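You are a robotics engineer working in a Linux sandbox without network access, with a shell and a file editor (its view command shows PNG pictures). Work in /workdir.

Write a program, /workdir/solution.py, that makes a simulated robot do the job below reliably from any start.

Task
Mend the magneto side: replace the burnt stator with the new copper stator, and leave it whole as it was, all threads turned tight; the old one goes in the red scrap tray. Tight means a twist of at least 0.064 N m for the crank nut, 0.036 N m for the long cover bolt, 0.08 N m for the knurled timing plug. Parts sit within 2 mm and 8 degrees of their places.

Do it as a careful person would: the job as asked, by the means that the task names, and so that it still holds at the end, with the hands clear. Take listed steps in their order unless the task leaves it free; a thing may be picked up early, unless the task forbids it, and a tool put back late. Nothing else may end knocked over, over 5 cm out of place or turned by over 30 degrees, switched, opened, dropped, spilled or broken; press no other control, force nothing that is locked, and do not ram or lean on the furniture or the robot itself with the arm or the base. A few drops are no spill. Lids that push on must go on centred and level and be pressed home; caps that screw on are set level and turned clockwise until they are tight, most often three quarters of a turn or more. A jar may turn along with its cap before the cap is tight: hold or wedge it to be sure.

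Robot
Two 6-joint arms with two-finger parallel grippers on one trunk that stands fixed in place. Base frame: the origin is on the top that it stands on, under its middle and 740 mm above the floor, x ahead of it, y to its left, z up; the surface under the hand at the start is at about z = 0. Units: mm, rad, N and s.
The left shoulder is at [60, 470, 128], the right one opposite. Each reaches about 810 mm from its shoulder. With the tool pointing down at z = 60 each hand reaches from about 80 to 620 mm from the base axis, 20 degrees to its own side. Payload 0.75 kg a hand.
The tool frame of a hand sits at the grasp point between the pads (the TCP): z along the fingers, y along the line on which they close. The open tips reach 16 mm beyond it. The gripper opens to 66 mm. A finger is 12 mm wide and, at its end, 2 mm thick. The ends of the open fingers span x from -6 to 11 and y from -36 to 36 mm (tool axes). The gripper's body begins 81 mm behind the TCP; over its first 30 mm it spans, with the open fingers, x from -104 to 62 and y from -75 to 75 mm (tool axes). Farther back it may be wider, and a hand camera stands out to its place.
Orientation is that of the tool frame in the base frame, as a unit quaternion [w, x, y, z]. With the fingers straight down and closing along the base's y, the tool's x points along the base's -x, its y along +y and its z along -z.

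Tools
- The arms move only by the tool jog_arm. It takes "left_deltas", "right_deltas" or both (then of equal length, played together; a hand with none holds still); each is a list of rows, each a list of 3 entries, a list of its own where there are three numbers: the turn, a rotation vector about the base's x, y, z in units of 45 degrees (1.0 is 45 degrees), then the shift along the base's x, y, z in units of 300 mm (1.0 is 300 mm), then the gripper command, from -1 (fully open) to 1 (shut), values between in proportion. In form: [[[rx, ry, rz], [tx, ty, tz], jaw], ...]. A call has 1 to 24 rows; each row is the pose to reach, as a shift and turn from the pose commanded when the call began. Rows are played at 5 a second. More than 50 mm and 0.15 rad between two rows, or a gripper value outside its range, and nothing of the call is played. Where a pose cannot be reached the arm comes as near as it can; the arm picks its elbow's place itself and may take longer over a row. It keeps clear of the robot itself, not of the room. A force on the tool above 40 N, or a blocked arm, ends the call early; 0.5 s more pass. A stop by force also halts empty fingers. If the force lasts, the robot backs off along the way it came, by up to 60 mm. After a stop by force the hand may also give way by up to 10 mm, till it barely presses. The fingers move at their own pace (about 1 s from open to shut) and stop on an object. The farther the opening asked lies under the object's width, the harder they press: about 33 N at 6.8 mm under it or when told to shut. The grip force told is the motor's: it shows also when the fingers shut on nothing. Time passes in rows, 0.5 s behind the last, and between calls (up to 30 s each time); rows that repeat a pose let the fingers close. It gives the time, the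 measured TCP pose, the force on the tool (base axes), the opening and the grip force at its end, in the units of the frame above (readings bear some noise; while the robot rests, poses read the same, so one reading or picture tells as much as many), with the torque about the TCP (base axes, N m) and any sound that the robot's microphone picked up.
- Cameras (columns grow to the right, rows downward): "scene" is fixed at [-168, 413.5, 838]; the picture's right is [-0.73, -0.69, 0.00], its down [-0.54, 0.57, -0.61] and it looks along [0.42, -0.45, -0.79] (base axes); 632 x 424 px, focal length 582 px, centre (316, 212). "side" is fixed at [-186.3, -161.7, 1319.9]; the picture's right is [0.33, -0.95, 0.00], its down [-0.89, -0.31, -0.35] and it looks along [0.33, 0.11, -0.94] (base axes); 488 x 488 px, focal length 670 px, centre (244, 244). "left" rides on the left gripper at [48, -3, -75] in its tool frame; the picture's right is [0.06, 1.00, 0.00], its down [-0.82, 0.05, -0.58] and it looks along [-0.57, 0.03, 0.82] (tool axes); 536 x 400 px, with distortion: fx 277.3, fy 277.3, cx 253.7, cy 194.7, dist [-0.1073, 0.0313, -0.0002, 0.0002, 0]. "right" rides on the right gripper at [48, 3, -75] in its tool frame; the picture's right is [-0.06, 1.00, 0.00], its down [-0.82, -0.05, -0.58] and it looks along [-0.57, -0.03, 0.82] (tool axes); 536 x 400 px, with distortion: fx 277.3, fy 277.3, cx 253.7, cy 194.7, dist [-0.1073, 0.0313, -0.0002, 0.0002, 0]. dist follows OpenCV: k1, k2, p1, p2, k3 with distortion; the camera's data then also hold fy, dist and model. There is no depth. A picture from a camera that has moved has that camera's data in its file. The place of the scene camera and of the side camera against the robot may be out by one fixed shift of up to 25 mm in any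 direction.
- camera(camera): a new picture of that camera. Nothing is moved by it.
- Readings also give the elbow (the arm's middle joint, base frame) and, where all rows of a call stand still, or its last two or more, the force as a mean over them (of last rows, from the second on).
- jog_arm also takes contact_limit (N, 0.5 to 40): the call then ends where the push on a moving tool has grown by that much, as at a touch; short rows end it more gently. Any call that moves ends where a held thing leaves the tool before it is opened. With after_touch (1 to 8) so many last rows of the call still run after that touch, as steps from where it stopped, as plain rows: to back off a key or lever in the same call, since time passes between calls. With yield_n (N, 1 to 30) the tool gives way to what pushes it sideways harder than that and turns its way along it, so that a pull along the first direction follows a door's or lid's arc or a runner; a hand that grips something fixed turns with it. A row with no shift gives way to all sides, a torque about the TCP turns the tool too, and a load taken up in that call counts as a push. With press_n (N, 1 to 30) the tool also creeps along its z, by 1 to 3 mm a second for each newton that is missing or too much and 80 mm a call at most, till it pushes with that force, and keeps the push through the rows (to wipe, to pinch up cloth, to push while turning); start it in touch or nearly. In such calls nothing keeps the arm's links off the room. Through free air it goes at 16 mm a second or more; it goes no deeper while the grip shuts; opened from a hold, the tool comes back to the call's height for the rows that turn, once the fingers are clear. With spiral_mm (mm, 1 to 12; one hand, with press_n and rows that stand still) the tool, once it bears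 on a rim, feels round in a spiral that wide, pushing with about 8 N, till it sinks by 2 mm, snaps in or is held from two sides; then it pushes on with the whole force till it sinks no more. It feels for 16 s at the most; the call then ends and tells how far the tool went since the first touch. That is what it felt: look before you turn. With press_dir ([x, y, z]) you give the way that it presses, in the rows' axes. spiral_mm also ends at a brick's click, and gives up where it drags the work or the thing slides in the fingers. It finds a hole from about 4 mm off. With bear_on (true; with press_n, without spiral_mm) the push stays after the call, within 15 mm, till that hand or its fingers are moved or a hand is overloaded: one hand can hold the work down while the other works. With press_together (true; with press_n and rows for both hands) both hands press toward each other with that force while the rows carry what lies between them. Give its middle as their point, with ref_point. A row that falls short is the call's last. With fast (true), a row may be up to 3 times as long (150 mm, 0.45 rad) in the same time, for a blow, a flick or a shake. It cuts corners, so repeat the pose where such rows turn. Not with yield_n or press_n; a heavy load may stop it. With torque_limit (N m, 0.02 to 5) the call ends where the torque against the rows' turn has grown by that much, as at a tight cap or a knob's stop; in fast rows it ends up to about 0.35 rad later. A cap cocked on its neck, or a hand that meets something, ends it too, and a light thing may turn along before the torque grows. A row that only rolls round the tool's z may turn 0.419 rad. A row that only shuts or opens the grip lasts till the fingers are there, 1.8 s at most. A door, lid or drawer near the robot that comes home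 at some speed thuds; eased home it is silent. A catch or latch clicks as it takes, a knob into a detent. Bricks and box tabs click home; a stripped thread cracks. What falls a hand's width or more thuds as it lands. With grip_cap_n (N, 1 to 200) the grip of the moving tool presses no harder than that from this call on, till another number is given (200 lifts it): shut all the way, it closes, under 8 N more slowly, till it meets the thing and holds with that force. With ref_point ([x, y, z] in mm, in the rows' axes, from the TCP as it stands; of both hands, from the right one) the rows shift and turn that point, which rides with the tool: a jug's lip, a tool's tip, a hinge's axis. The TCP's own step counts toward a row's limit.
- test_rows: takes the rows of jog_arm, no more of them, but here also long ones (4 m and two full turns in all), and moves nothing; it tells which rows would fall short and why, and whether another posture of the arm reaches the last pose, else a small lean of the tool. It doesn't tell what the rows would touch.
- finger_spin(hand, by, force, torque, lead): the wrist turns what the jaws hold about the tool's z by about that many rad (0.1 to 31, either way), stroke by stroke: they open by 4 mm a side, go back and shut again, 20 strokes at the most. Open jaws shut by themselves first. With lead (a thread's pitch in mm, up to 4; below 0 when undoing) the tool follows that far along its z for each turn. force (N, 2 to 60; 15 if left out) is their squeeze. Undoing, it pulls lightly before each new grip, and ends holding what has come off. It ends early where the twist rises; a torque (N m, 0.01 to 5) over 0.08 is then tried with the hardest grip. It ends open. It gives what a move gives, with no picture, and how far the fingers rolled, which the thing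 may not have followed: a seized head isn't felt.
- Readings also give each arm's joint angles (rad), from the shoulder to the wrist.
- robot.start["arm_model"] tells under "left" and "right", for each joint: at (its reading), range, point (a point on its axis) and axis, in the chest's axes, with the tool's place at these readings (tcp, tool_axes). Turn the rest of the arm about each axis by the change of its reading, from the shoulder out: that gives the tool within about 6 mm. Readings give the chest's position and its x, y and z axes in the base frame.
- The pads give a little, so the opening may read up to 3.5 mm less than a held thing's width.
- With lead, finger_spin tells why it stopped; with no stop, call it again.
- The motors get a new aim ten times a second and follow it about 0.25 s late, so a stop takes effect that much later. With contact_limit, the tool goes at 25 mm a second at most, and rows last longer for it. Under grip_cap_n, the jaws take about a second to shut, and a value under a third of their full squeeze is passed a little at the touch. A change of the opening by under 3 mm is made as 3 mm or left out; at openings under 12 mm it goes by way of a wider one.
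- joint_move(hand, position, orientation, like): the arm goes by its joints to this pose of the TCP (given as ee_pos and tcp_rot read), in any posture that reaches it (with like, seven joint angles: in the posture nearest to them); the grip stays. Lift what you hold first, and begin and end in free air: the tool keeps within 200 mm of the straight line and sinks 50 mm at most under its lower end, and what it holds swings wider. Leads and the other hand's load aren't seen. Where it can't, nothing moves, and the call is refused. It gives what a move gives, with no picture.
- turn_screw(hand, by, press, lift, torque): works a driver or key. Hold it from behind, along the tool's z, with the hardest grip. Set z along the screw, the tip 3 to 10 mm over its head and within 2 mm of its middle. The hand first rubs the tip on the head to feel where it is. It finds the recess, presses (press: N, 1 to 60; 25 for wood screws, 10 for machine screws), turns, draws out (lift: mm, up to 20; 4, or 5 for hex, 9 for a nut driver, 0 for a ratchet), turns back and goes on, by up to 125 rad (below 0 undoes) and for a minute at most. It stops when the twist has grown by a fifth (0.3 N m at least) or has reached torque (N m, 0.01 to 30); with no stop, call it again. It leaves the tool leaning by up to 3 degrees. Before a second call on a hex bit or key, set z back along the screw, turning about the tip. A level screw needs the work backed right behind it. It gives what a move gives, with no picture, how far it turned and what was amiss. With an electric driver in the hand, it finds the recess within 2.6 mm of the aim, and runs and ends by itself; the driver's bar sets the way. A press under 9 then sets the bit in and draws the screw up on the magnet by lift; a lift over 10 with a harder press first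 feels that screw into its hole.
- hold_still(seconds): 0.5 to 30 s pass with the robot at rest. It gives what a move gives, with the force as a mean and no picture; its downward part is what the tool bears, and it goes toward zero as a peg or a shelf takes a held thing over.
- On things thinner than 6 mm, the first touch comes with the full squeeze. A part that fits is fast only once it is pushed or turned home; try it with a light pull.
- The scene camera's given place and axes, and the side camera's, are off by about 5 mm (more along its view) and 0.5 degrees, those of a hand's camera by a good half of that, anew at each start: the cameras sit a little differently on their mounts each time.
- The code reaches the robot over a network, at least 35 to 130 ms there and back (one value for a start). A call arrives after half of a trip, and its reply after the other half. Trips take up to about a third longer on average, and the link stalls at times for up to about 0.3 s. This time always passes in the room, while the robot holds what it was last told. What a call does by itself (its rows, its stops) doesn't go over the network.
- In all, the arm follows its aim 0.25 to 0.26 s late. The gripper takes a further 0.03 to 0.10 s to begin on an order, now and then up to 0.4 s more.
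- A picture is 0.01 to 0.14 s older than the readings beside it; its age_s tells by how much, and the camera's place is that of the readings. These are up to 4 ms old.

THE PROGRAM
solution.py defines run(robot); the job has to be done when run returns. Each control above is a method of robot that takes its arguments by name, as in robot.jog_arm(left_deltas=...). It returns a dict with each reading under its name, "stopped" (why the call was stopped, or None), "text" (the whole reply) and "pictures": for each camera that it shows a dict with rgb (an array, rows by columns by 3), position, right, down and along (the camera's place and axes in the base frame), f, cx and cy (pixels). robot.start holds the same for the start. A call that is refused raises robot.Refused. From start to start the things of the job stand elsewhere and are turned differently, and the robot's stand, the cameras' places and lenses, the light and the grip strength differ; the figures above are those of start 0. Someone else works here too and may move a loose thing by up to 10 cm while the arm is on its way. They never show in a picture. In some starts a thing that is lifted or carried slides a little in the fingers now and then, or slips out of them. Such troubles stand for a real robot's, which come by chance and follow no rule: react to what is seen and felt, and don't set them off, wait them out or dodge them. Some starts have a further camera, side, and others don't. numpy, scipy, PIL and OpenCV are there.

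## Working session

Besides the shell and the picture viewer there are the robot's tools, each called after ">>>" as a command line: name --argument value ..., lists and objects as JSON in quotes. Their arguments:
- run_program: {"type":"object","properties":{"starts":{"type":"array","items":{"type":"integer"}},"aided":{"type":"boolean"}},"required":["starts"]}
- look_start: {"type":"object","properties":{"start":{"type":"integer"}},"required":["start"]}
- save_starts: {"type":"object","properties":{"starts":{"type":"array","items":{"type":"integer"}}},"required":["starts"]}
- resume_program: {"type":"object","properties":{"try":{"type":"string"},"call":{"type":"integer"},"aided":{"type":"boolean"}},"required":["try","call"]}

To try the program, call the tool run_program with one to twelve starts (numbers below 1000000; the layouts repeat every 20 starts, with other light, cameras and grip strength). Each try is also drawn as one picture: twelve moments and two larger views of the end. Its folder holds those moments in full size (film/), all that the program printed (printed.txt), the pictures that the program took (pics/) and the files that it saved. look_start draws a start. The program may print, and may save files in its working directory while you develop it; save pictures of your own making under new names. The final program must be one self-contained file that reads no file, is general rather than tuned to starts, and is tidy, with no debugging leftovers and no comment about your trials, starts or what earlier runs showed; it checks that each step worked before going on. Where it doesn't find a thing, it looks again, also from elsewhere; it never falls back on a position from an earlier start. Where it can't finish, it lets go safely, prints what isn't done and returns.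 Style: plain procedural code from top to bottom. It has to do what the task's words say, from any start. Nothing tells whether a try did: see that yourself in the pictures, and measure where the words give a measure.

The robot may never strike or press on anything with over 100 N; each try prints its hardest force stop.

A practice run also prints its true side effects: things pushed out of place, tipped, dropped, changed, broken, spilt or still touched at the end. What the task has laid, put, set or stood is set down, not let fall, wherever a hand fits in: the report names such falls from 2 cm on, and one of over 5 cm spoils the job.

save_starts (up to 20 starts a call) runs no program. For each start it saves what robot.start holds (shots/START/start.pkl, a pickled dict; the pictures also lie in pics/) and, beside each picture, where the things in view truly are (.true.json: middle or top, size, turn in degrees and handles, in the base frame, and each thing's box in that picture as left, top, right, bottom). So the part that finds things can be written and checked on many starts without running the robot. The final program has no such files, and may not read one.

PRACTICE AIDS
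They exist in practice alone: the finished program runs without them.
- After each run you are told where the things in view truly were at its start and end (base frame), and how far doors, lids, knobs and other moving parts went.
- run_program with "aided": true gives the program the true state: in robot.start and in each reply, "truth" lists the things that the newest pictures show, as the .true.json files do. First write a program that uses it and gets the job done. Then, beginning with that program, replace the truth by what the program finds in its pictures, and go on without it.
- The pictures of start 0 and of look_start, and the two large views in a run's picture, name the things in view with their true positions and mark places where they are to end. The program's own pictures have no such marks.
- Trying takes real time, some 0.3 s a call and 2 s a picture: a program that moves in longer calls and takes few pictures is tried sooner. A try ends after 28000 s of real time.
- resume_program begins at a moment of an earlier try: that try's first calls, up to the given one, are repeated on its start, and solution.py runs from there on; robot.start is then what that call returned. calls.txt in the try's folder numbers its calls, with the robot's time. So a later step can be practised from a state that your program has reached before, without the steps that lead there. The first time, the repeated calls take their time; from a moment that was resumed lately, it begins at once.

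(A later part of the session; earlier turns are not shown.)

```bash
cd /workdir; ls; ls src dev runs; cat build.sh; cat src/10_head.py src/20_arm.py
```

```text
__pycache__
build.sh
dev
pics
runs
shots
solution.py
src
start0
dev:
base0.py
cal0.pkl
cal0.py
fitcase.py
fitcase2.py
fitfinger.py
lib1.py
mont.py
off.py
plot.py
reg1.pkl
reg2.pkl
sfm.py
vis0.py

runs:
002_start8
003_start8
004_start10
004_start16
004_start2
005_start16
006_start10
006_start16
006_start2
006_start8
007_start16
007_start2
008_start16
009_start16
010_start16
011_start16
012_start16
013_start16
014_start16
015_start16
016_start16
017_start16
018_start16
019_start16
020_start16
021_start16
022_start16
023_start16
024_start16
025_start16
026_start16
027_start16
028_start16
029_start16
030_start16
031_start16
032_start16

src:
10_head.py
20_arm.py
30_vision.py
40_calib.py
90_dev.py
#!/bin/bash
# usage: build.sh [jobfile] [resume-run resume-call]
cd /workdir; job=${1:-src/60_job.py}
{ cat src/[1-5]*.py $job src/90_dev.py; if [ -n "$2" ]; then echo "RESUME = ('$2', $3)"; else echo "RESUME = None"; fi; } > solution.py
python -m py_compile solution.py
"""Replace the burnt stator on the magneto side of the engine.

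Each arm is first calibrated against the engine with its hand camera. Then the bolts, cover, nut,
washer and flywheel come off and are parked on free bench, the stators are swapped, and all goes
back in reverse order, with the twist of every thread measured.

Places are in the engine's frame: the origin is on the crank axis at the height of the bench, z is
up and the sprocket lies toward -y. Lengths are in mm; angles are in rad unless said otherwise.
"""
from types import SimpleNamespace as Record

import cv2
import numpy as np

UP = np.array([0.0, 0.0, 1.0])
FLAT = np.array([1.0, 1.0, 0.0])
DOWN = np.diag([-1.0, 1.0, -1.0])
DEG = np.pi / 180

world = Record()


class Stuck(Exception):
    """The job cannot be carried on."""


# ---------------------------------------------------------------- geometry

def turn(vector):
    """The rotation matrix of a rotation vector."""
    return cv2.Rodrigues(np.array(vector, float))[0]


def quaternion(R):
    """The unit quaternion [w, x, y, z] of a rotation matrix."""
    skew = [R[2, 1] - R[1, 2], R[0, 2] - R[2, 0], R[1, 0] - R[0, 1]]
    table = np.empty((4, 4))
    table[0, 0] = 1 + np.trace(R)
    table[0, 1:] = table[1:, 0] = skew
    table[1:, 1:] = R + R.T + (1 - np.trace(R)) * np.eye(3)
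    row = table[np.argmax(np.diag(table))]
    return row / np.linalg.norm(row) * (1 if row[0] >= 0 else -1)


def turn_vector(R):
    """The rotation vector of a rotation matrix."""
    w, *axis = quaternion(R)
    size = np.linalg.norm(axis)
    return np.array(axis) * 2 * np.arctan2(size, w) / max(size, 1e-12)


def from_quaternion(wxyz):
    size = np.linalg.norm(wxyz[1:])
    return turn(np.array(wxyz[1:]) * 2 * np.arctan2(size, wxyz[0]) / max(size, 1e-12))


def nearest_rotation(matrix):
    u, _, vt = np.linalg.svd(matrix)
    return u @ vt


def spin(angle):
    return turn(angle * UP)


def heading(vector):
    return np.arctan2(vector[1], vector[0])


def wrap(angle, period=2 * np.pi):
    return (angle + period / 2) % period - period / 2


def polar(radius, degrees, z=0.0):
    return np.array([radius * np.cos(degrees * DEG), radius * np.sin(degrees * DEG), z])


def span(vector):
    """The level length of a vector."""
    return np.hypot(vector[0], vector[1])


def ramp(value, low, high):
    return np.clip((value - low) / (high - low), 0, 1)


# ---------------------------------------------------------------- arm model

JOINTS = [0, 1, 3, 4, 5, 6]
ROLL_END = 2.7
POLE_RADIUS = 24
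# Calibration: joint offsets, camera shift, camera turn, give under gravity, shift of the arm.
OFFSETS, LENS_SHIFT, LENS_TURN, GIVE, SHIFT = (slice(a, b) for a, b in ((0, 6), (6, 9), (9, 12), (12, 15), (15, 18)))
CALIBRATION_SPREAD = np.array([.02, .015, .015, .05, .05, .05] + [3] * 3 + [.005] * 3 + [.015] * 3 + [30, 30, 3])


def make_arm(start, name):
    """All that is kept about one arm, beginning with its nominal model in the base frame."""
    model, picture = start['arm_model'][name], start['pictures'][name]
    chest, middle = nearest_rotation(np.array(start['chest axes']).T), np.array(start['chest position'])
    axes = np.array(model['axis'])[JOINTS] @ chest.T
    tool = from_quaternion(start[name + '_tcp_rot'])
    lens_R, lens_t = camera_place(picture)
    return Record(name=name, side=1 if name == 'left' else -1, zero=np.array(model['at'])[JOINTS],
                  points=np.array(model['point'])[JOINTS] @ chest.T + middle,
                  axes=axes / np.linalg.norm(axes, axis=1)[:, None],
                  tcp=chest @ model['tcp'] + middle, tool=chest @ nearest_rotation(np.array(model['tool_axes']).T),
                  lens_R=tool.T @ lens_R, lens_t=(lens_t - start[name + '_ee_pos']) @ tool,
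                  calibration=np.zeros(18), expected=np.zeros(18), spread=CALIBRATION_SPREAD.copy(), views=[],
                  jaw=-1.0, load=0.0)


def forward(arm, q):
    """The nominal TCP, tool axes and Jacobian in the base frame."""
    R, t, axes, points = np.eye(3), np.zeros(3), [], []
    for axis, point, angle in zip(arm.axes, arm.points, q - arm.zero):
        axes.append(R @ axis)
        points.append(R @ point + t)
        R = R @ turn(axis * angle)
        t = points[-1] - R @ point
    p, axes = R @ arm.tcp + t, np.array(axes)
    return p, R @ arm.tool, np.vstack([np.cross(axes, p - np.array(points)).T, axes.T])


def weight_levers(arm, q):
    """How strongly the hand's weight turns each joint; about 1 at the shoulder of a stretched arm."""
    _, R, J = forward(arm, q)
    return (J[2] + np.cross(J[3:].T, -130 * R[:, 2])[:, 2]) / 500


def joint_errors(arm, q, calibration):
    shoulder, elbow, wrist = calibration[GIVE]
    return calibration[OFFSETS] + weight_levers(arm, q) * [0, shoulder, elbow, wrist, wrist, 0]


def pose(arm, q=None, calibration=None):
    """Where the tool truly is at these readings."""
    q = arm.q if q is None else q
    calibration = arm.calibration if calibration is None else calibration
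    p, R, _ = forward(arm, q + joint_errors(arm, q, calibration))
    return (p - world.origin) @ world.axes - calibration[SHIFT], world.axes.T @ R


def lens_pose(arm, q, calibration):
    p, R = pose(arm, q, calibration)
    return R @ turn(calibration[LENS_TURN]) @ arm.lens_R, p + R @ (arm.lens_t + calibration[LENS_SHIFT])


def readings_for(arm, p, R, near=None):
    """The joint readings at which the tool truly has this pose."""
    p, R = world.axes @ (p + arm.calibration[SHIFT]) + world.origin, world.axes @ R
    q = (arm.q if near is None else near) + arm.calibration[OFFSETS]
    scale = np.array([1 / 300] * 3 + [1] * 3)
    for _ in range(60):
        at, axes, J = forward(arm, q)
        miss, J = np.r_[p - at, turn_vector(R @ axes.T)] * scale, J * scale[:, None]
        if np.abs(miss).max() < 1e-6:
            break
        step = np.linalg.solve(J.T @ J + 1e-6 * np.eye(6), J.T @ miss)
        q = q + step * min(1, 0.3 / np.abs(step).max())
    else:
        raise Stuck(f'the {arm.name} arm cannot reach a place that it needs')
    q = q - joint_errors(arm, q - arm.calibration[OFFSETS], arm.calibration)
    return np.r_[q[:5], wrap(q[5])]


def shoulder(arm):
    return ((arm.points[0] - world.origin) @ world.axes - arm.calibration[SHIFT]) * FLAT


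def pole():
    """The foot of the trunk's pole."""
    shifts = [arm.calibration[SHIFT] for arm in world.arms if arm.views] or [np.zeros(3)]
    return (-world.origin @ world.axes - np.mean(shifts, 0)) * FLAT


def reach(arm, p):
    return span(p - shoulder(arm))


def upright(arm, p, roll=0.0):
    """Tool axes that point straight down at p with the last joint at about this angle."""
    return spin(heading(p - shoulder(arm)) + arm.side * roll - arm.side * arm.calibration[5]) @ DOWN


def roll_for(arm, p, R):
    """The angle of the last joint that tool axes which point about down need at p."""
    return wrap(arm.side * (heading(-R[:, 0]) - heading(p - shoulder(arm))) + arm.calibration[5])


def clears_pole(p, R):
    """Whether the gripper's rails, camera and rear box stay off the pole."""
    corners = np.array([[x, y, -110] for x, half in ((-104, 22), (-70, 22), (-32, 76), (32, 76), (64, 20))
                        for y in (-half, 0, half)])
    return span((corners @ R.T + p - pole()).T).min() > POLE_RADIUS + 14


# ---------------------------------------------------------------- arm control

def call(control, **arguments):
    """Use a control of the robot and take in the readings that it gives."""
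    reply = getattr(world.robot, control)(**arguments)
    if 'left_ee_pos' in reply:
        take_readings(reply)
    return reply


def take_readings(reply):
    """The joint angles read coarsely, so the finer tool pose is used to refine them."""
    trust = np.array([12.0] * 3 + [1000.0] * 3)
    for arm in world.arms:
        q = np.array(reply[arm.name + '_joint angles'])[JOINTS]
        p, R, J = forward(arm, q)
        read = from_quaternion(reply[arm.name + '_tcp_rot'])
        miss, J = np.r_[reply[arm.name + '_ee_pos'] - p, turn_vector(read @ R.T)] * trust, J * trust[:, None]
        arm.q = q + np.linalg.solve(J.T @ J + 2500 ** 2 * np.eye(6), J.T @ miss)
        arm.width = reply[arm.name + '_grip_width']


def play(arm, q):
    """How far a command must lead each joint to move it down and up, and how far the joint sags."""
    levers = weight_levers(arm, q)
    stretch = -levers[1]
    sag = np.array([0, 15 * stretch, 8, 0, 0, 0]) / 1000 - levers * arm.load / 300 * [0, 1, 1, 1, 1, 0]
    return np.array([2, 18 * stretch, 8, 0, 1, 0]) / 1000, np.array([2, 11 * stretch, 7, 0, 1, 0]) / 1000, sag


def swing(arm, q):
    """Go to these readings by the joints. This also makes the commanded pose known again."""
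    aim = q - play(arm, q)[2]
    p, R, _ = forward(arm, aim)
    call('joint_move', hand=arm.name, position=p.tolist(), orientation=quaternion(R).tolist(),
         like=np.insert(aim, 2, 0).tolist())
    arm.aim = aim


def jog(arm, steps, end, **options):
    """Play (turn, shift) steps that end at the joint command `end`. After a stop, relax in place."""
    rows = [[(w / (np.pi / 4)).tolist(), (shift / 300).tolist(), arm.jaw] for w, shift in steps]
    reply = call('jog_arm', **{arm.name + '_deltas': rows}, **options)
    arm.aim = end
    if reply['stopped']:
        arm.aim = arm.q
        try:
            swing(arm, arm.q)
        except world.robot.Refused:
            pass
    return reply


def send(arm, aims, **options):
    """Command the joints through these aims, in rows of an allowed length."""
    path, last = [], arm.aim
    for aim in aims:
        (p0, R0, _), (p1, R1, _) = forward(arm, last), forward(arm, aim)
        count = int(max(np.linalg.norm(p1 - p0) / 46, np.linalg.norm(turn_vector(R1 @ R0.T)) / 0.14)) + 1
        path += [last + (aim - last) * (i + 1) / count for i in range(count)]
        last = aim
    for first in range(0, len(path), 20):
        p0, R0, _ = forward(arm, arm.aim)
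        part = path[first:first + 20]
        steps = [(turn_vector(R @ R0.T), p - p0) for p, R, _ in (forward(arm, aim) for aim in part)]
        reply = jog(arm, steps, part[-1], **options)
        if reply['stopped']:
            break
    return reply


def glide(arm, p, R, step=35.0):
    """Move straight to a pose. The commands lead each joint by its friction and end half relaxed."""
    p0, R0 = pose(arm)
    w = turn_vector(R @ R0.T)
    count = int(max(np.linalg.norm(p - p0) / step, np.linalg.norm(w) / (step / 300))) + 1
    at = q = arm.q
    lead, aims = arm.aim - at + play(arm, at)[2], []
    for share in np.arange(1, count + 1) / count:
        q = readings_for(arm, p0 + (p - p0) * share, turn(w * share) @ R0, q)
        down, up, sag = play(arm, q)
        moves = np.abs(q - at) > 0.001
        lead = np.where(moves, np.where(q > at, up, -down), lead / 2)
        at = np.where(moves, q, at)
        aims.append(at + lead - sag)
    return send(arm, aims + [aims[-1], at + lead / 2 - sag])


def settle(arm, p, R, within=0.7, height_within=1.0):
    """Close in on a pose: level errors by the free-running wrist, the rest by the stiffer joints."""
    more, last, bias = np.zeros(6), np.zeros(6), np.zeros(6)
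    to_base = np.kron(np.eye(2), world.axes)
    for _ in range(12):
        q, (p0, R0) = arm.q, pose(arm)
        miss = to_base @ np.r_[p - p0, turn_vector(R @ R0.T)]
        if span(miss) < within and abs(miss[2]) < height_within and np.linalg.norm(miss[3:]) < 0.75 * DEG:
            break
        wanted, J = readings_for(arm, p, R) - q, forward(arm, q)[2]
        moves = (np.arange(6) == 0) & (np.abs(wanted) > 0.0015)
        weights = np.array([1, 1, 0, 70, 70, 70])
        rest = miss - J @ (wanted * moves)
        trim = np.linalg.lstsq(J[:, 3:] * weights[:, None], rest * weights, rcond=None)[0]
        rest = rest - J[:, 3:] @ trim
        if abs(rest[2]) > 0.9 * height_within or np.linalg.norm(rest[3:]) > 0.5 * DEG:
            moves[1:3], trim = np.abs(wanted[1:3]) > 0.001, wanted[3:]
        down, up, sag = play(arm, q)
        more = np.where(moves & (wanted * last > 0), more + 0.002 * (np.abs(wanted) > 0.6 * np.abs(last)), 0)
        last = wanted * moves
        friction = np.maximum(np.where(wanted > 0, up, down) - [.0005, .003, .003, 0, 0, 0], 0)
        lead = np.sign(last) * (friction + more * [0.5, 1, 1, 0, 0, 0])
        goal = q + 0.6 * last + np.r_[0, 0, 0, trim]
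        if send(arm, [goal - sag + bias + lead] * 2 + [goal - sag + bias + 0.4 * lead] * 2)['stopped']:
            break
        bias[3:] = np.clip(bias[3:] + 0.25 * np.clip(goal - arm.q, -0.008, 0.008)[3:], -0.006, 0.006)


def go(arm, p, R, **tolerances):
    if not glide(arm, p, R)['stopped']:
        settle(arm, p, R, **tolerances)


def rise(arm, by):
    p, R = pose(arm)
    return glide(arm, p + by * UP, R, 20)


def roll(arm, angle, pace=0.4, **options):
    """Turn only the last joint, to this angle."""
    change = angle - arm.aim[5]
    count = int(abs(change) / pace) + 1
    axis, start = forward(arm, arm.aim)[2][3:, 5], arm.aim
    for first in range(0, count, 24):
        rows = range(1, min(24, count - first) + 1)
        steps = [(axis * change * row / count, np.zeros(3)) for row in rows]
        reply = jog(arm, steps, np.r_[start[:5], start[5] + change * (first + rows[-1]) / count], **options)
        if reply['stopped']:
            break
    return reply


def jaws(arm, width, **options):
    """Open the fingers to this width; 0 shuts them."""
    arm.jaw = float(np.clip(1 - width / 33, -1, 1))
    return jog(arm, [(np.zeros(3), np.zeros(3))], arm.aim, **options)
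```

```bash
cd /workdir; cat src/30_vision.py src/40_calib.py
```

```text
# ---------------------------------------------------------------- pictures

# Edges are sought in three channels: brightness, red against green, yellow against blue.
CHANNELS = np.array([[0.35, 0.5, 0.15], [1.6, -1.6, 0], [0.5, 0.5, -1]], np.float32)
ANY, BRIGHT, DARK = (0, 0, 0), (1, 0, 0), (-1, 0, 0)
BENCH, METAL, BRASS, COPPER, RED, GREEN, YELLOW = range(7)


def camera_place(picture):
    axes = np.array([picture['right'], picture['down'], picture['along']]).T
    return nearest_rotation(axes), np.array(picture['position'], float)


def make_shot(picture, camera, R, t, learn):
    """A picture with its place, its edge channels and, for each material, how well each pixel fits it."""
    rgb = np.array(picture['rgb'], np.float32)
    level = np.log(cv2.GaussianBlur(rgb, (0, 0), 1.0) + 8)
    red, blue = level[..., 0] - level[..., 1], level[..., 2] - level[..., 1]
    greenish = (red + blue < -0.16) & (red < 0.05) & (blue < -0.03) & (level[..., 1] > 4.0)
    tints = world.tints.setdefault(camera, [(-0.1, -0.17)])
    if learn and greenish.sum() > 8000:
        tints += [(np.median(red[greenish]), np.median(blue[greenish]))] * 2
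    bench_red, bench_blue = np.median(tints, 0)
    red, blue = red - bench_red, blue - bench_blue
    materials = np.dstack([
        ramp(blue, 0.10, 0.05) * ramp(blue, -0.16, -0.10) * ramp(red, 0.36, 0.26) * ramp(red, -0.25, -0.15),
        ramp(red + blue, 0.08, 0.2) * ramp(blue, -0.02, 0.06) * ramp(red, 0.45, 0.35),
        ramp(red, 0.04, 0.12) * ramp(red, 0.45, 0.35) * ramp(blue, -0.02, -0.12),
        ramp(red, 0.3, 0.5) * ramp(blue, -0.1, -0.3),
        ramp(red, 0.5, 0.8) * ramp(blue, -0.5, -0.35),
        ramp(red, -0.15, -0.35),
        ramp(red, 0.1, 0.2) * ramp(blue, -0.25, -0.5)]).astype(np.float32)
    return Record(R=R, t=t, focal=np.array([picture['f'], picture.get('fy', picture['f'])]),
                  centre=np.array([picture['cx'], picture['cy']]), dist=picture.get('dist', np.zeros(5)),
                  channels=cv2.GaussianBlur(rgb / 255, (0, 0), 0.7) @ CHANNELS.T, materials=materials,
                  clear=np.ones(rgb.shape[:2], np.float32))


def fixed_shot(picture, camera):
    R, t = camera_place(picture)
    return make_shot(picture, camera, world.axes.T @ R, (t - world.origin) @ world.axes, True)


def shoot(arm, learn=False):
    """A picture from a hand, with the fingers masked out."""
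    picture = call('camera', camera=arm.name)['pictures'][arm.name]
    shot = make_shot(picture, arm.name, *lens_pose(arm, arm.q, arm.calibration), learn)
    shot.q, shot.width = arm.q, arm.width
    p, R = pose(arm)
    height, width = shot.clear.shape
    for side in (-1, 1):
        inner, outer, along_inner, along_outer = finger_edges(side, arm.width)
        corners = np.array([inner + 60 * along_inner, inner, outer, outer + 38 * along_outer])
        root, *middle, knuckle = project(shot, corners @ R.T + p)
        border = width / 2 + side * width
        outline = [[root[0], height], root, *middle, knuckle, [border, knuckle[1] + side * 18], [border, height]]
        cv2.fillPoly(shot.clear, [np.round(outline).astype(np.int32)], 0)
    margin = 7 if len(arm.views) > 5 else 21
    shot.clear = cv2.erode(shot.clear, np.ones((margin, margin), np.uint8))
    return shot


def finger_edges(side, width):
    """A fingertip's far inner and near outer corner and the ways of their edges, in the tool frame."""
    return (np.array([-1.76, side * width / 2, 16]), np.array([8.16, side * (width / 2 + 1.86), 16]),
            np.array([-0.352, side * 0.097, -1]), np.array([0.201, side * 0.435, -1]))


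def project(shot, points):
    """The pixels of points; those behind or far beside the camera land outside the picture."""
    seen = (points - shot.t) @ shot.R
    xy = seen[..., :2] / np.maximum(seen[..., 2:], 1)
    xy /= np.maximum(1, np.linalg.norm(xy, axis=-1, keepdims=True) / 2)
    k1, k2, p1, p2 = shot.dist[:4]
    r2 = (xy ** 2).sum(-1, keepdims=True)
    xy = xy * (1 + k1 * r2 + k2 * r2 ** 2) + 2 * xy[..., :1] * xy[..., 1:] * [p1, p2] + (r2 + 2 * xy ** 2) * [p2, p1]
    return xy * shot.focal + shot.centre


def sample(image, pixels, blend=cv2.INTER_LINEAR):
    """An image's values at these pixels; zero outside it."""
    flat = pixels.reshape(-1, 2).astype(np.float32)
    rows = np.pad(flat, ((0, -len(flat) % 256), (0, 0))).reshape(-1, 256, 2)
    values = cv2.remap(image, rows, None, blend).reshape((-1,) + image.shape[2:])
    return values[:len(flat)].reshape(pixels.shape[:-1] + image.shape[2:])


def level_grid(middle, half, step, z):
    """Points of a level square round a middle, indexed by x and then y."""
    offsets = np.arange(-half, half + 1) * step
    x, y = np.meshgrid(middle[0] + offsets, middle[1] + offsets, indexing='ij')
    return np.dstack([x, y, np.full(x.shape, float(z))])


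def search(shot, patches, near, radius, step, yaws):
    """The best place and yaw, and their score, for a thing given as (points, material, weight) patches."""
    half = int(np.ceil(radius / step))
    pad = int(max(span(points.T).max() for points, _, _ in patches) / step) + 1
    layers = []
    for points, material, weight in patches:
        pixels = project(shot, level_grid(near, half + pad, step, near[2] + points[0, 2]))
        layer = sample((shot.materials[..., material] - 0.4) * shot.clear, pixels)
        layers.append(cv2.GaussianBlur(layer, (0, 0), 0.7) * weight / len(points))
    best = Record(score=-np.inf)
    for yaw in yaws:
        total = np.zeros((2 * half + 1, 2 * half + 1), np.float32)
        for (points, _, _), layer in zip(patches, layers):
            for i, j in np.rint((points @ spin(yaw).T)[:, :2] / step).astype(int) + pad:
                total += layer[i:i + 2 * half + 1, j:j + 2 * half + 1]
        i, j = np.unravel_index(total.argmax(), total.shape)
        if total[i, j] > best.score:
            best = Record(score=total[i, j], R=spin(yaw), t=near + np.array([i - half, j - half, 0]) * step)
    best.score /= sum(0.6 * weight if weight > 0 else -0.4 * weight for _, _, weight in patches)
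    return best


def find_edges(shot, points, normals, tangents, contrast, within):
    """For each model point the strongest fitting edge near it: its pixel, its normal, whether seen and found."""
    pixels = project(shot, points)
    along = project(shot, points + 0.1 * tangents) - pixels
    along /= np.linalg.norm(along, axis=1)[:, None] + 1e-12
    across = along[:, ::-1] * [1, -1]
    across *= np.sign(((project(shot, points + 0.1 * normals) - pixels) * across).sum(1))[:, None]
    offsets = np.arange(-within - 1, within + 1.01, 0.5)
    strips = (pixels[:, None, None] + offsets[:, None, None] * across[:, None, None]
              + np.array([-1.2, 0, 1.2])[:, None] * along[:, None, None])
    profile = sample(shot.channels, strips, cv2.INTER_CUBIC).mean(2)
    fall, offsets = profile[:, :-2] - profile[:, 2:], offsets[1:-1]
    signed = np.maximum(0, np.einsum('nsc,nc->ns', fall, contrast))
    strength = np.where(np.any(contrast, axis=1)[:, None], signed, np.linalg.norm(fall, axis=2))
    peaks = (strength[:, 1:-1] > strength[:, :-2]) & (strength[:, 1:-1] >= strength[:, 2:])
    merit = peaks * strength[:, 1:-1] / (1 + (offsets[1:-1] / within) ** 2)
    k, each = merit.argmax(1) + 1, np.arange(len(points))
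    before, peak, after = strength[each, k - 1], strength[each, k], strength[each, k + 1]
    shift = offsets[k] + np.clip(0.25 * (before - after) / np.minimum(before - 2 * peak + after, -1e-9), -0.5, 0.5)
    edges = pixels + shift[:, None] * across
    inside = np.all((pixels > within + 2) & (pixels < np.array(shot.clear.shape[::-1]) - within - 3), axis=1)
    seen = inside & (sample(shot.clear, pixels) > 0.9)
    return edges, across, seen, seen & (merit.max(1) > 0) & (peak > 0.01) & (sample(shot.clear, edges) > 0.5)


def fit(shot, outline, R0, t0, spread, ranges=(6, 4, 3, 2, 2)):
    """Move a thing from its guessed pose, within the given spread, until its outline lies on the edges."""
    R, t, stiffness = R0, t0, 1 / np.array(spread) ** 2
    for within in ranges:
        points, normals, tangents, contrast = outline((shot.t - t) @ R)
        edges, across, seen, found = find_edges(shot, points @ R.T + t, normals @ R.T, tangents @ R.T, contrast, within)
        for _ in range(3):
            levers = points @ R.T
            pixels = project(shot, levers + t)
            miss = ((pixels - edges) * across).sum(1)
            slope = np.array([((project(shot, levers + t + 0.01 * axis) - pixels) * across).sum(1) / 0.01
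                              for axis in np.eye(3)]).T
            J = np.hstack([slope, np.cross(levers, slope)])
            weight = found / (1 + (miss / (within / 3.5)) ** 2) / (within / 3) ** 2
            information = J.T @ (J * weight[:, None])
            strayed = np.r_[t - t0, turn_vector(R @ R0.T)]
            step = -np.linalg.solve(information + np.diag(stiffness), J.T @ (weight * miss) + stiffness * strayed)
            R, t = turn(step[3:]) @ R, t + step[:3]
    count = int((found & (np.abs(miss) < 1)).sum())
    return Record(R=R, t=t, information=information, count=count, share=count / max(seen.sum(), 1))


# ---------------------------------------------------------------- shapes of the things

def circle(radius, z, count, middle=(0, 0)):
    return np.array([polar(radius, degrees, z) for degrees in np.arange(count) * 360 / count]) + [*middle[:2], 0]


def rim(radius, z, count, contrast=ANY, middle=(0, 0)):
    """Rows of point, outward normal, tangent and contrast for a level circle."""
    normals = circle(1, 0, count)
    return np.hstack([circle(radius, z, count, middle), normals, np.cross(UP, normals), np.tile(contrast, (count, 1))])


def side(a, b, count, contrast=ANY, normal=None):
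    """The same for a straight edge, which has the thing on its left unless a normal is given."""
    a, b = np.array(a, float), np.array(b, float)
    tangent = (b - a) / np.linalg.norm(b - a)
    normal = np.cross(tangent, UP) if normal is None else normal
    return np.array([[*(a + (b - a) * (i + 0.5) / count), *normal, *tangent, *contrast] for i in range(count)])


def facing(rows, eye):
    """For each row, how much its side is turned toward the eye: the sine of that angle."""
    sight = eye - rows[:, :3]
    return (sight * rows[:, 3:6]).sum(1) / np.linalg.norm(sight, axis=1)


def far(rows, eye, slack=0.05):
    return rows[facing(rows, eye) < slack]


def near(rows, eye, slack=0.05):
    return rows[facing(rows, eye) > slack]


def visible(edges, eye, posts=()):
    """Split rows into their four parts, without those that upright posts (x, y, radius, low, high) hide."""
    rows = np.vstack(edges)
    for x, y, radius, low, high in posts:
        sight, off = eye - rows[:, :3], rows[:, :2] - [x, y]
        first, last = (np.clip((z - rows[:, 2]) / sight[:, 2], 0, 1) for z in (low, high))
        share = np.clip(-(off * sight[:, :2]).sum(1) / (sight[:, :2] ** 2).sum(1), first, last)
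        rows = rows[(rows[:, 2] > high - 2) | (span((off + share[:, None] * sight[:, :2]).T) > radius)]
    return np.hsplit(rows, 4)


CASE = np.array([(-91.73, 55.82), (-93.71, -60.08), (-73.65, -149.88), (-19.83, -177.96), (61.73, -171.92),
                 (95.77, -60.16), (91.58, 61.77), (34.38, 99.97), (-30.09, 99.57)])
SWITCH, SPROCKET = (-45, -125), (25, -132)
BOLTS = [polar(80, degrees) for degrees in (92, 212, 332)]
CASE_RIM = np.vstack([side([*a, 0], [*b, 0], 4) for a, b in zip(CASE, np.roll(CASE, -1, 0))])
ENGINE_PATCHES = [(CASE_RIM[:, :3] - 10 * CASE_RIM[:, 3:6] + 50 * UP, METAL, 2),
                  (CASE_RIM[:, :3] + 14 * CASE_RIM[:, 3:6] + 35 * UP, METAL, -2),
                  (circle(4, 72, 4, SWITCH), GREEN, 1), (circle(10, 85, 8, SPROCKET), YELLOW, 1)]


def case_edges(eye):
    """The case shows its upper rim on the far side and its lower rim on the near side."""
    edges = [far(rim(9.61, 72.77, 16, (0, -1, 0), SWITCH), eye), far(rim(12.18, 86, 20, (0, 0, 1), SPROCKET), eye),
             rim(6.96, 86.9, 14, (0.3, 0, -1), SPROCKET)]
    edges += [rim(3.75, 53.9, 10, DARK, hole) for hole in ((-75.22, -85.03), (69.85, -98.28), (49.77, -160.24))]
    for a, b in zip(CASE, np.roll(CASE, -1, 0)):
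        length = np.linalg.norm(b - a)
        along = (b - a) / length
        outward = np.array([along[1], -along[0]])
        toward = (eye[:2] - a) @ outward
        if not -8 < toward < 25:
            z, out = (21.9, 1.49 * outward) if toward > 0 else (48.7, 0)
            edges.append(side([*(a + 7 * along + out), z], [*(b - 7 * along + out), z], int(length / 5), (0.3, 1, 0)))
    return edges


def closed_engine_outline(eye):
    edges = case_edges(eye) + [far(rim(68.96, 113.4, 60), eye), rim(14.68, 138.96, 24)]
    posts = [(0, 0, 70, 52, 110), (0, 0, 22, 117, 128), (0, 0, 16, 128, 139), (*SPROCKET, 28, 62, 72),
             (*SPROCKET, 14, 62, 84), (*SWITCH, 11, 52, 71), (-70, 42, 10, 52, 75), (66, 50, 10, 52, 75)]
    return visible(edges + [rim(5.19, 124, 12, ANY, bolt) for bolt in BOLTS], eye,
                   posts + [(*bolt[:2], 9, 52, 124) for bolt in BOLTS])


def finger_outline(width):
    edges = []
    for way in (-1, 1):
        inner, outer, along_inner, along_outer = finger_edges(way, width)
        edges += [side(outer + 2 * along_outer, outer + 18 * along_outer, 10, DARK, UP),
                  side(inner + [1, 0, 0], inner + [9, 0, 0], 6, DARK, (0, -way, 0)),
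                  side(inner + 2 * along_inner, inner + 25 * along_inner, 10, DARK, (0, -way, 0))]
    return lambda eye: visible(edges, eye)


# ---------------------------------------------------------------- finding the engine and calibrating the arms

FREE_SIGHT = np.array([-np.sin(15 * DEG), 0, np.cos(15 * DEG)])
# Views of the engine: the point looked at, the distance, the roll and the outward lean in degrees.
CALIBRATION_VIEWS = [((0, -40, 60), 330, 0, 10), ((5, -30, 60), 280, 1.3, 0), ((0, -10, 60), 240, 2.6, 0),
                     ((10, -50, 60), 230, 0.6, 0), ((0, -20, 60), 300, -0.6, 30), ((5, -30, 60), 280, -1.3, 0),
                     ((0, -10, 60), 240, -2.6, 0)]


def overlook(arm, degrees, radius=240, z=320):
    """Swing to a high place on the arm's own side, at this bearing from straight ahead toward the middle."""
    p = shoulder(arm) + polar(radius, -arm.side * degrees, z) @ world.axes
    swing(arm, readings_for(arm, p, upright(arm, p)))


def park(arm):
    p, R = pose(arm)
    if p[2] < 190:
        glide(arm, p * FLAT + 200 * UP, leaning(arm, p * FLAT + 200 * UP, R))
    overlook(arm, 0)


def leaning(arm, p, R):
    """These tool axes, leant outward as far as it takes to keep the elbow well bent at p."""
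    across = np.cross(UP, p - shoulder(arm)) / reach(arm, p)
    for degrees in range(0, 60, 2):
        leant = turn(-across * degrees * DEG) @ R
        if np.linalg.norm(p - 196 * leant[:, 2] - shoulder(arm) - 128 * UP) < 565:
            break
    return leant


def view_pose(arm, target, distance, angle, lean=0):
    """A tool pose whose camera sees the target in the part of its picture that is free of the fingers."""
    across = np.cross(UP, target - shoulder(arm)) / reach(arm, target)
    for degrees in range(lean, 60, 2):
        R = turn(-across * degrees * DEG) @ upright(arm, target, angle)
        p = target - R @ (distance * FREE_SIGHT + arm.lens_t)
        if np.allclose(leaning(arm, p, R), R):
            break
    return p, R


def find_engine(start):
    """Set the frame of all places on the engine, from the first picture that shows it."""
    def pictures():
        yield from (fixed_shot(picture, name) for name, picture in start['pictures'].items() if 'dist' not in picture)
        for arm in world.arms:
            overlook(arm, 0)
        yield fixed_shot(call('camera', camera='scene')['pictures']['scene'], 'scene')
        for arm in world.arms:
            for degrees in (40, 70):
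                overlook(arm, degrees, 400)
                yield shoot(arm, True)
            overlook(arm, 0)

    for shot in pictures():
        found = search(shot, ENGINE_PATCHES, np.array([250.0, 0, 0]), 250, 5, np.arange(0, 360, 5) * DEG)
        if found.score > 0.45:
            found = fit(shot, closed_engine_outline, found.R, found.t, [10, 10, 0.1, 1e-4, 1e-4, 0.05], (4, 3, 2))
            world.origin, world.axes = found.t * FLAT, spin(heading(found.R[:, 0]))
            return
    raise Stuck('the engine was not found')


def sight_engine(arm, outline=closed_engine_outline):
    """Take a picture, fit the engine in it and let that improve the arm's calibration."""
    shot = shoot(arm, outline is closed_engine_outline)
    guess, spread, ranges = Record(R=np.eye(3), t=np.zeros(3)), [3] * 3 + [0.02] * 3, (5, 3, 2, 2)
    if len(arm.views) < 3:
        guess = search(shot, ENGINE_PATCHES, np.zeros(3), 90, 3, np.arange(-12, 13, 2) * DEG)
        spread, ranges = [20] * 3 + [0.08] * 3, (10, 10, 8, 6, 4, 3, 2, 2)
    found = fit(shot, outline, guess.R, guess.t, spread, ranges)
    note('sight', arm.name, len(arm.views), found.count, round(found.share, 2), found.t, turn_vector(found.R) / DEG)
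    if found.count < 45 or found.share < 0.55:
        return None
    doubt = np.linalg.inv(found.information + np.diag(1 / np.array(spread) ** 2)) * 2
    whitener = np.linalg.inv(np.linalg.cholesky(doubt + np.diag([0.25 ** 2] * 3 + [0.0012 ** 2] * 3)))
    arm.views.append((arm.q, shot.R.T @ found.R, (found.t - shot.t) @ shot.R, whitener))
    recalibrate(arm)
    return shot


def recalibrate(arm):
    """Find the calibration with which all views put the engine at the origin."""
    def misses(calibration):
        rows = []
        for q, R_seen, t_seen, whitener in arm.views:
            R, t = lens_pose(arm, q, calibration)
            rows.append(whitener @ np.r_[R @ t_seen + t, turn_vector(R @ R_seen)])
        return np.array(rows)

    for round_ in range(4):
        miss = misses(arm.calibration)
        J = np.array([(misses(arm.calibration + 1e-4 * step) - miss).ravel() / 1e-4 for step in np.diag(arm.spread)]).T
        weight = np.repeat(1 / (1 + (miss ** 2).sum(1) / 25 * (round_ > 0)), 6)
        strayed = (arm.calibration - arm.expected) / arm.spread
        step = np.linalg.solve(J.T @ (J * weight[:, None]) + np.eye(18), J.T @ (weight * miss.ravel()) + strayed)
        arm.calibration = arm.calibration - step * arm.spread


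def measure_fingers(arm, shots):
    """Views of the engine do not tell how far the fingertips lie before the camera; their own edges do."""
    shifts = []
    for shot in shots:
        shot = Record(**{**vars(shot), 'clear': np.ones_like(shot.clear)})
        shot.R, shot.t = turn(arm.calibration[LENS_TURN]) @ arm.lens_R, arm.lens_t + arm.calibration[LENS_SHIFT]
        fits = [fit(shot, finger_outline(shot.width), np.eye(3), z * UP, [0.5, 0.5, 4] + [1e-4] * 3, (5, 3, 2))
                for z in (-5, 0, 5)]
        best = max(fits, key=lambda found: found.count)
        if best.share > 0.6:
            shifts.append(best.t)
    note('fingers', arm.name, len(shifts), np.median(shifts, 0), np.std(shifts, 0))
    if not shifts:
        raise Stuck(f'the {arm.name} camera does not show its fingers')
    arm.expected[8], arm.spread[8] = arm.calibration[8] - np.median(shifts, 0)[2], 0.05
    recalibrate(arm)


def calibrate(arm):
    """Look at the engine from several sides until the arm's errors are known. Gives the pictures."""
    shots = []
    for attempt in range(2):
        for target, distance, angle, lean in CALIBRATION_VIEWS:
            p, R = view_pose(arm, np.array(target) + attempt * 20 * UP, distance, angle, lean)
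            if clears_pole(p, R):
                swing(arm, readings_for(arm, p, R))
                shots.append(sight_engine(arm))
        shots = [shot for shot in shots if shot]
        if len(shots) >= 6:
            measure_fingers(arm, shots)
            return shots
    raise Stuck(f'the {arm.name} camera does not get a clear view of the engine')


def begin(robot):
    world.robot, world.tints = robot, {}
    world.origin, world.axes = np.zeros(3), np.eye(3)
    world.arms = [make_arm(robot.start, name) for name in ('left', 'right')]
    take_readings(robot.start)
    for arm in world.arms:
        swing(arm, arm.q)
```

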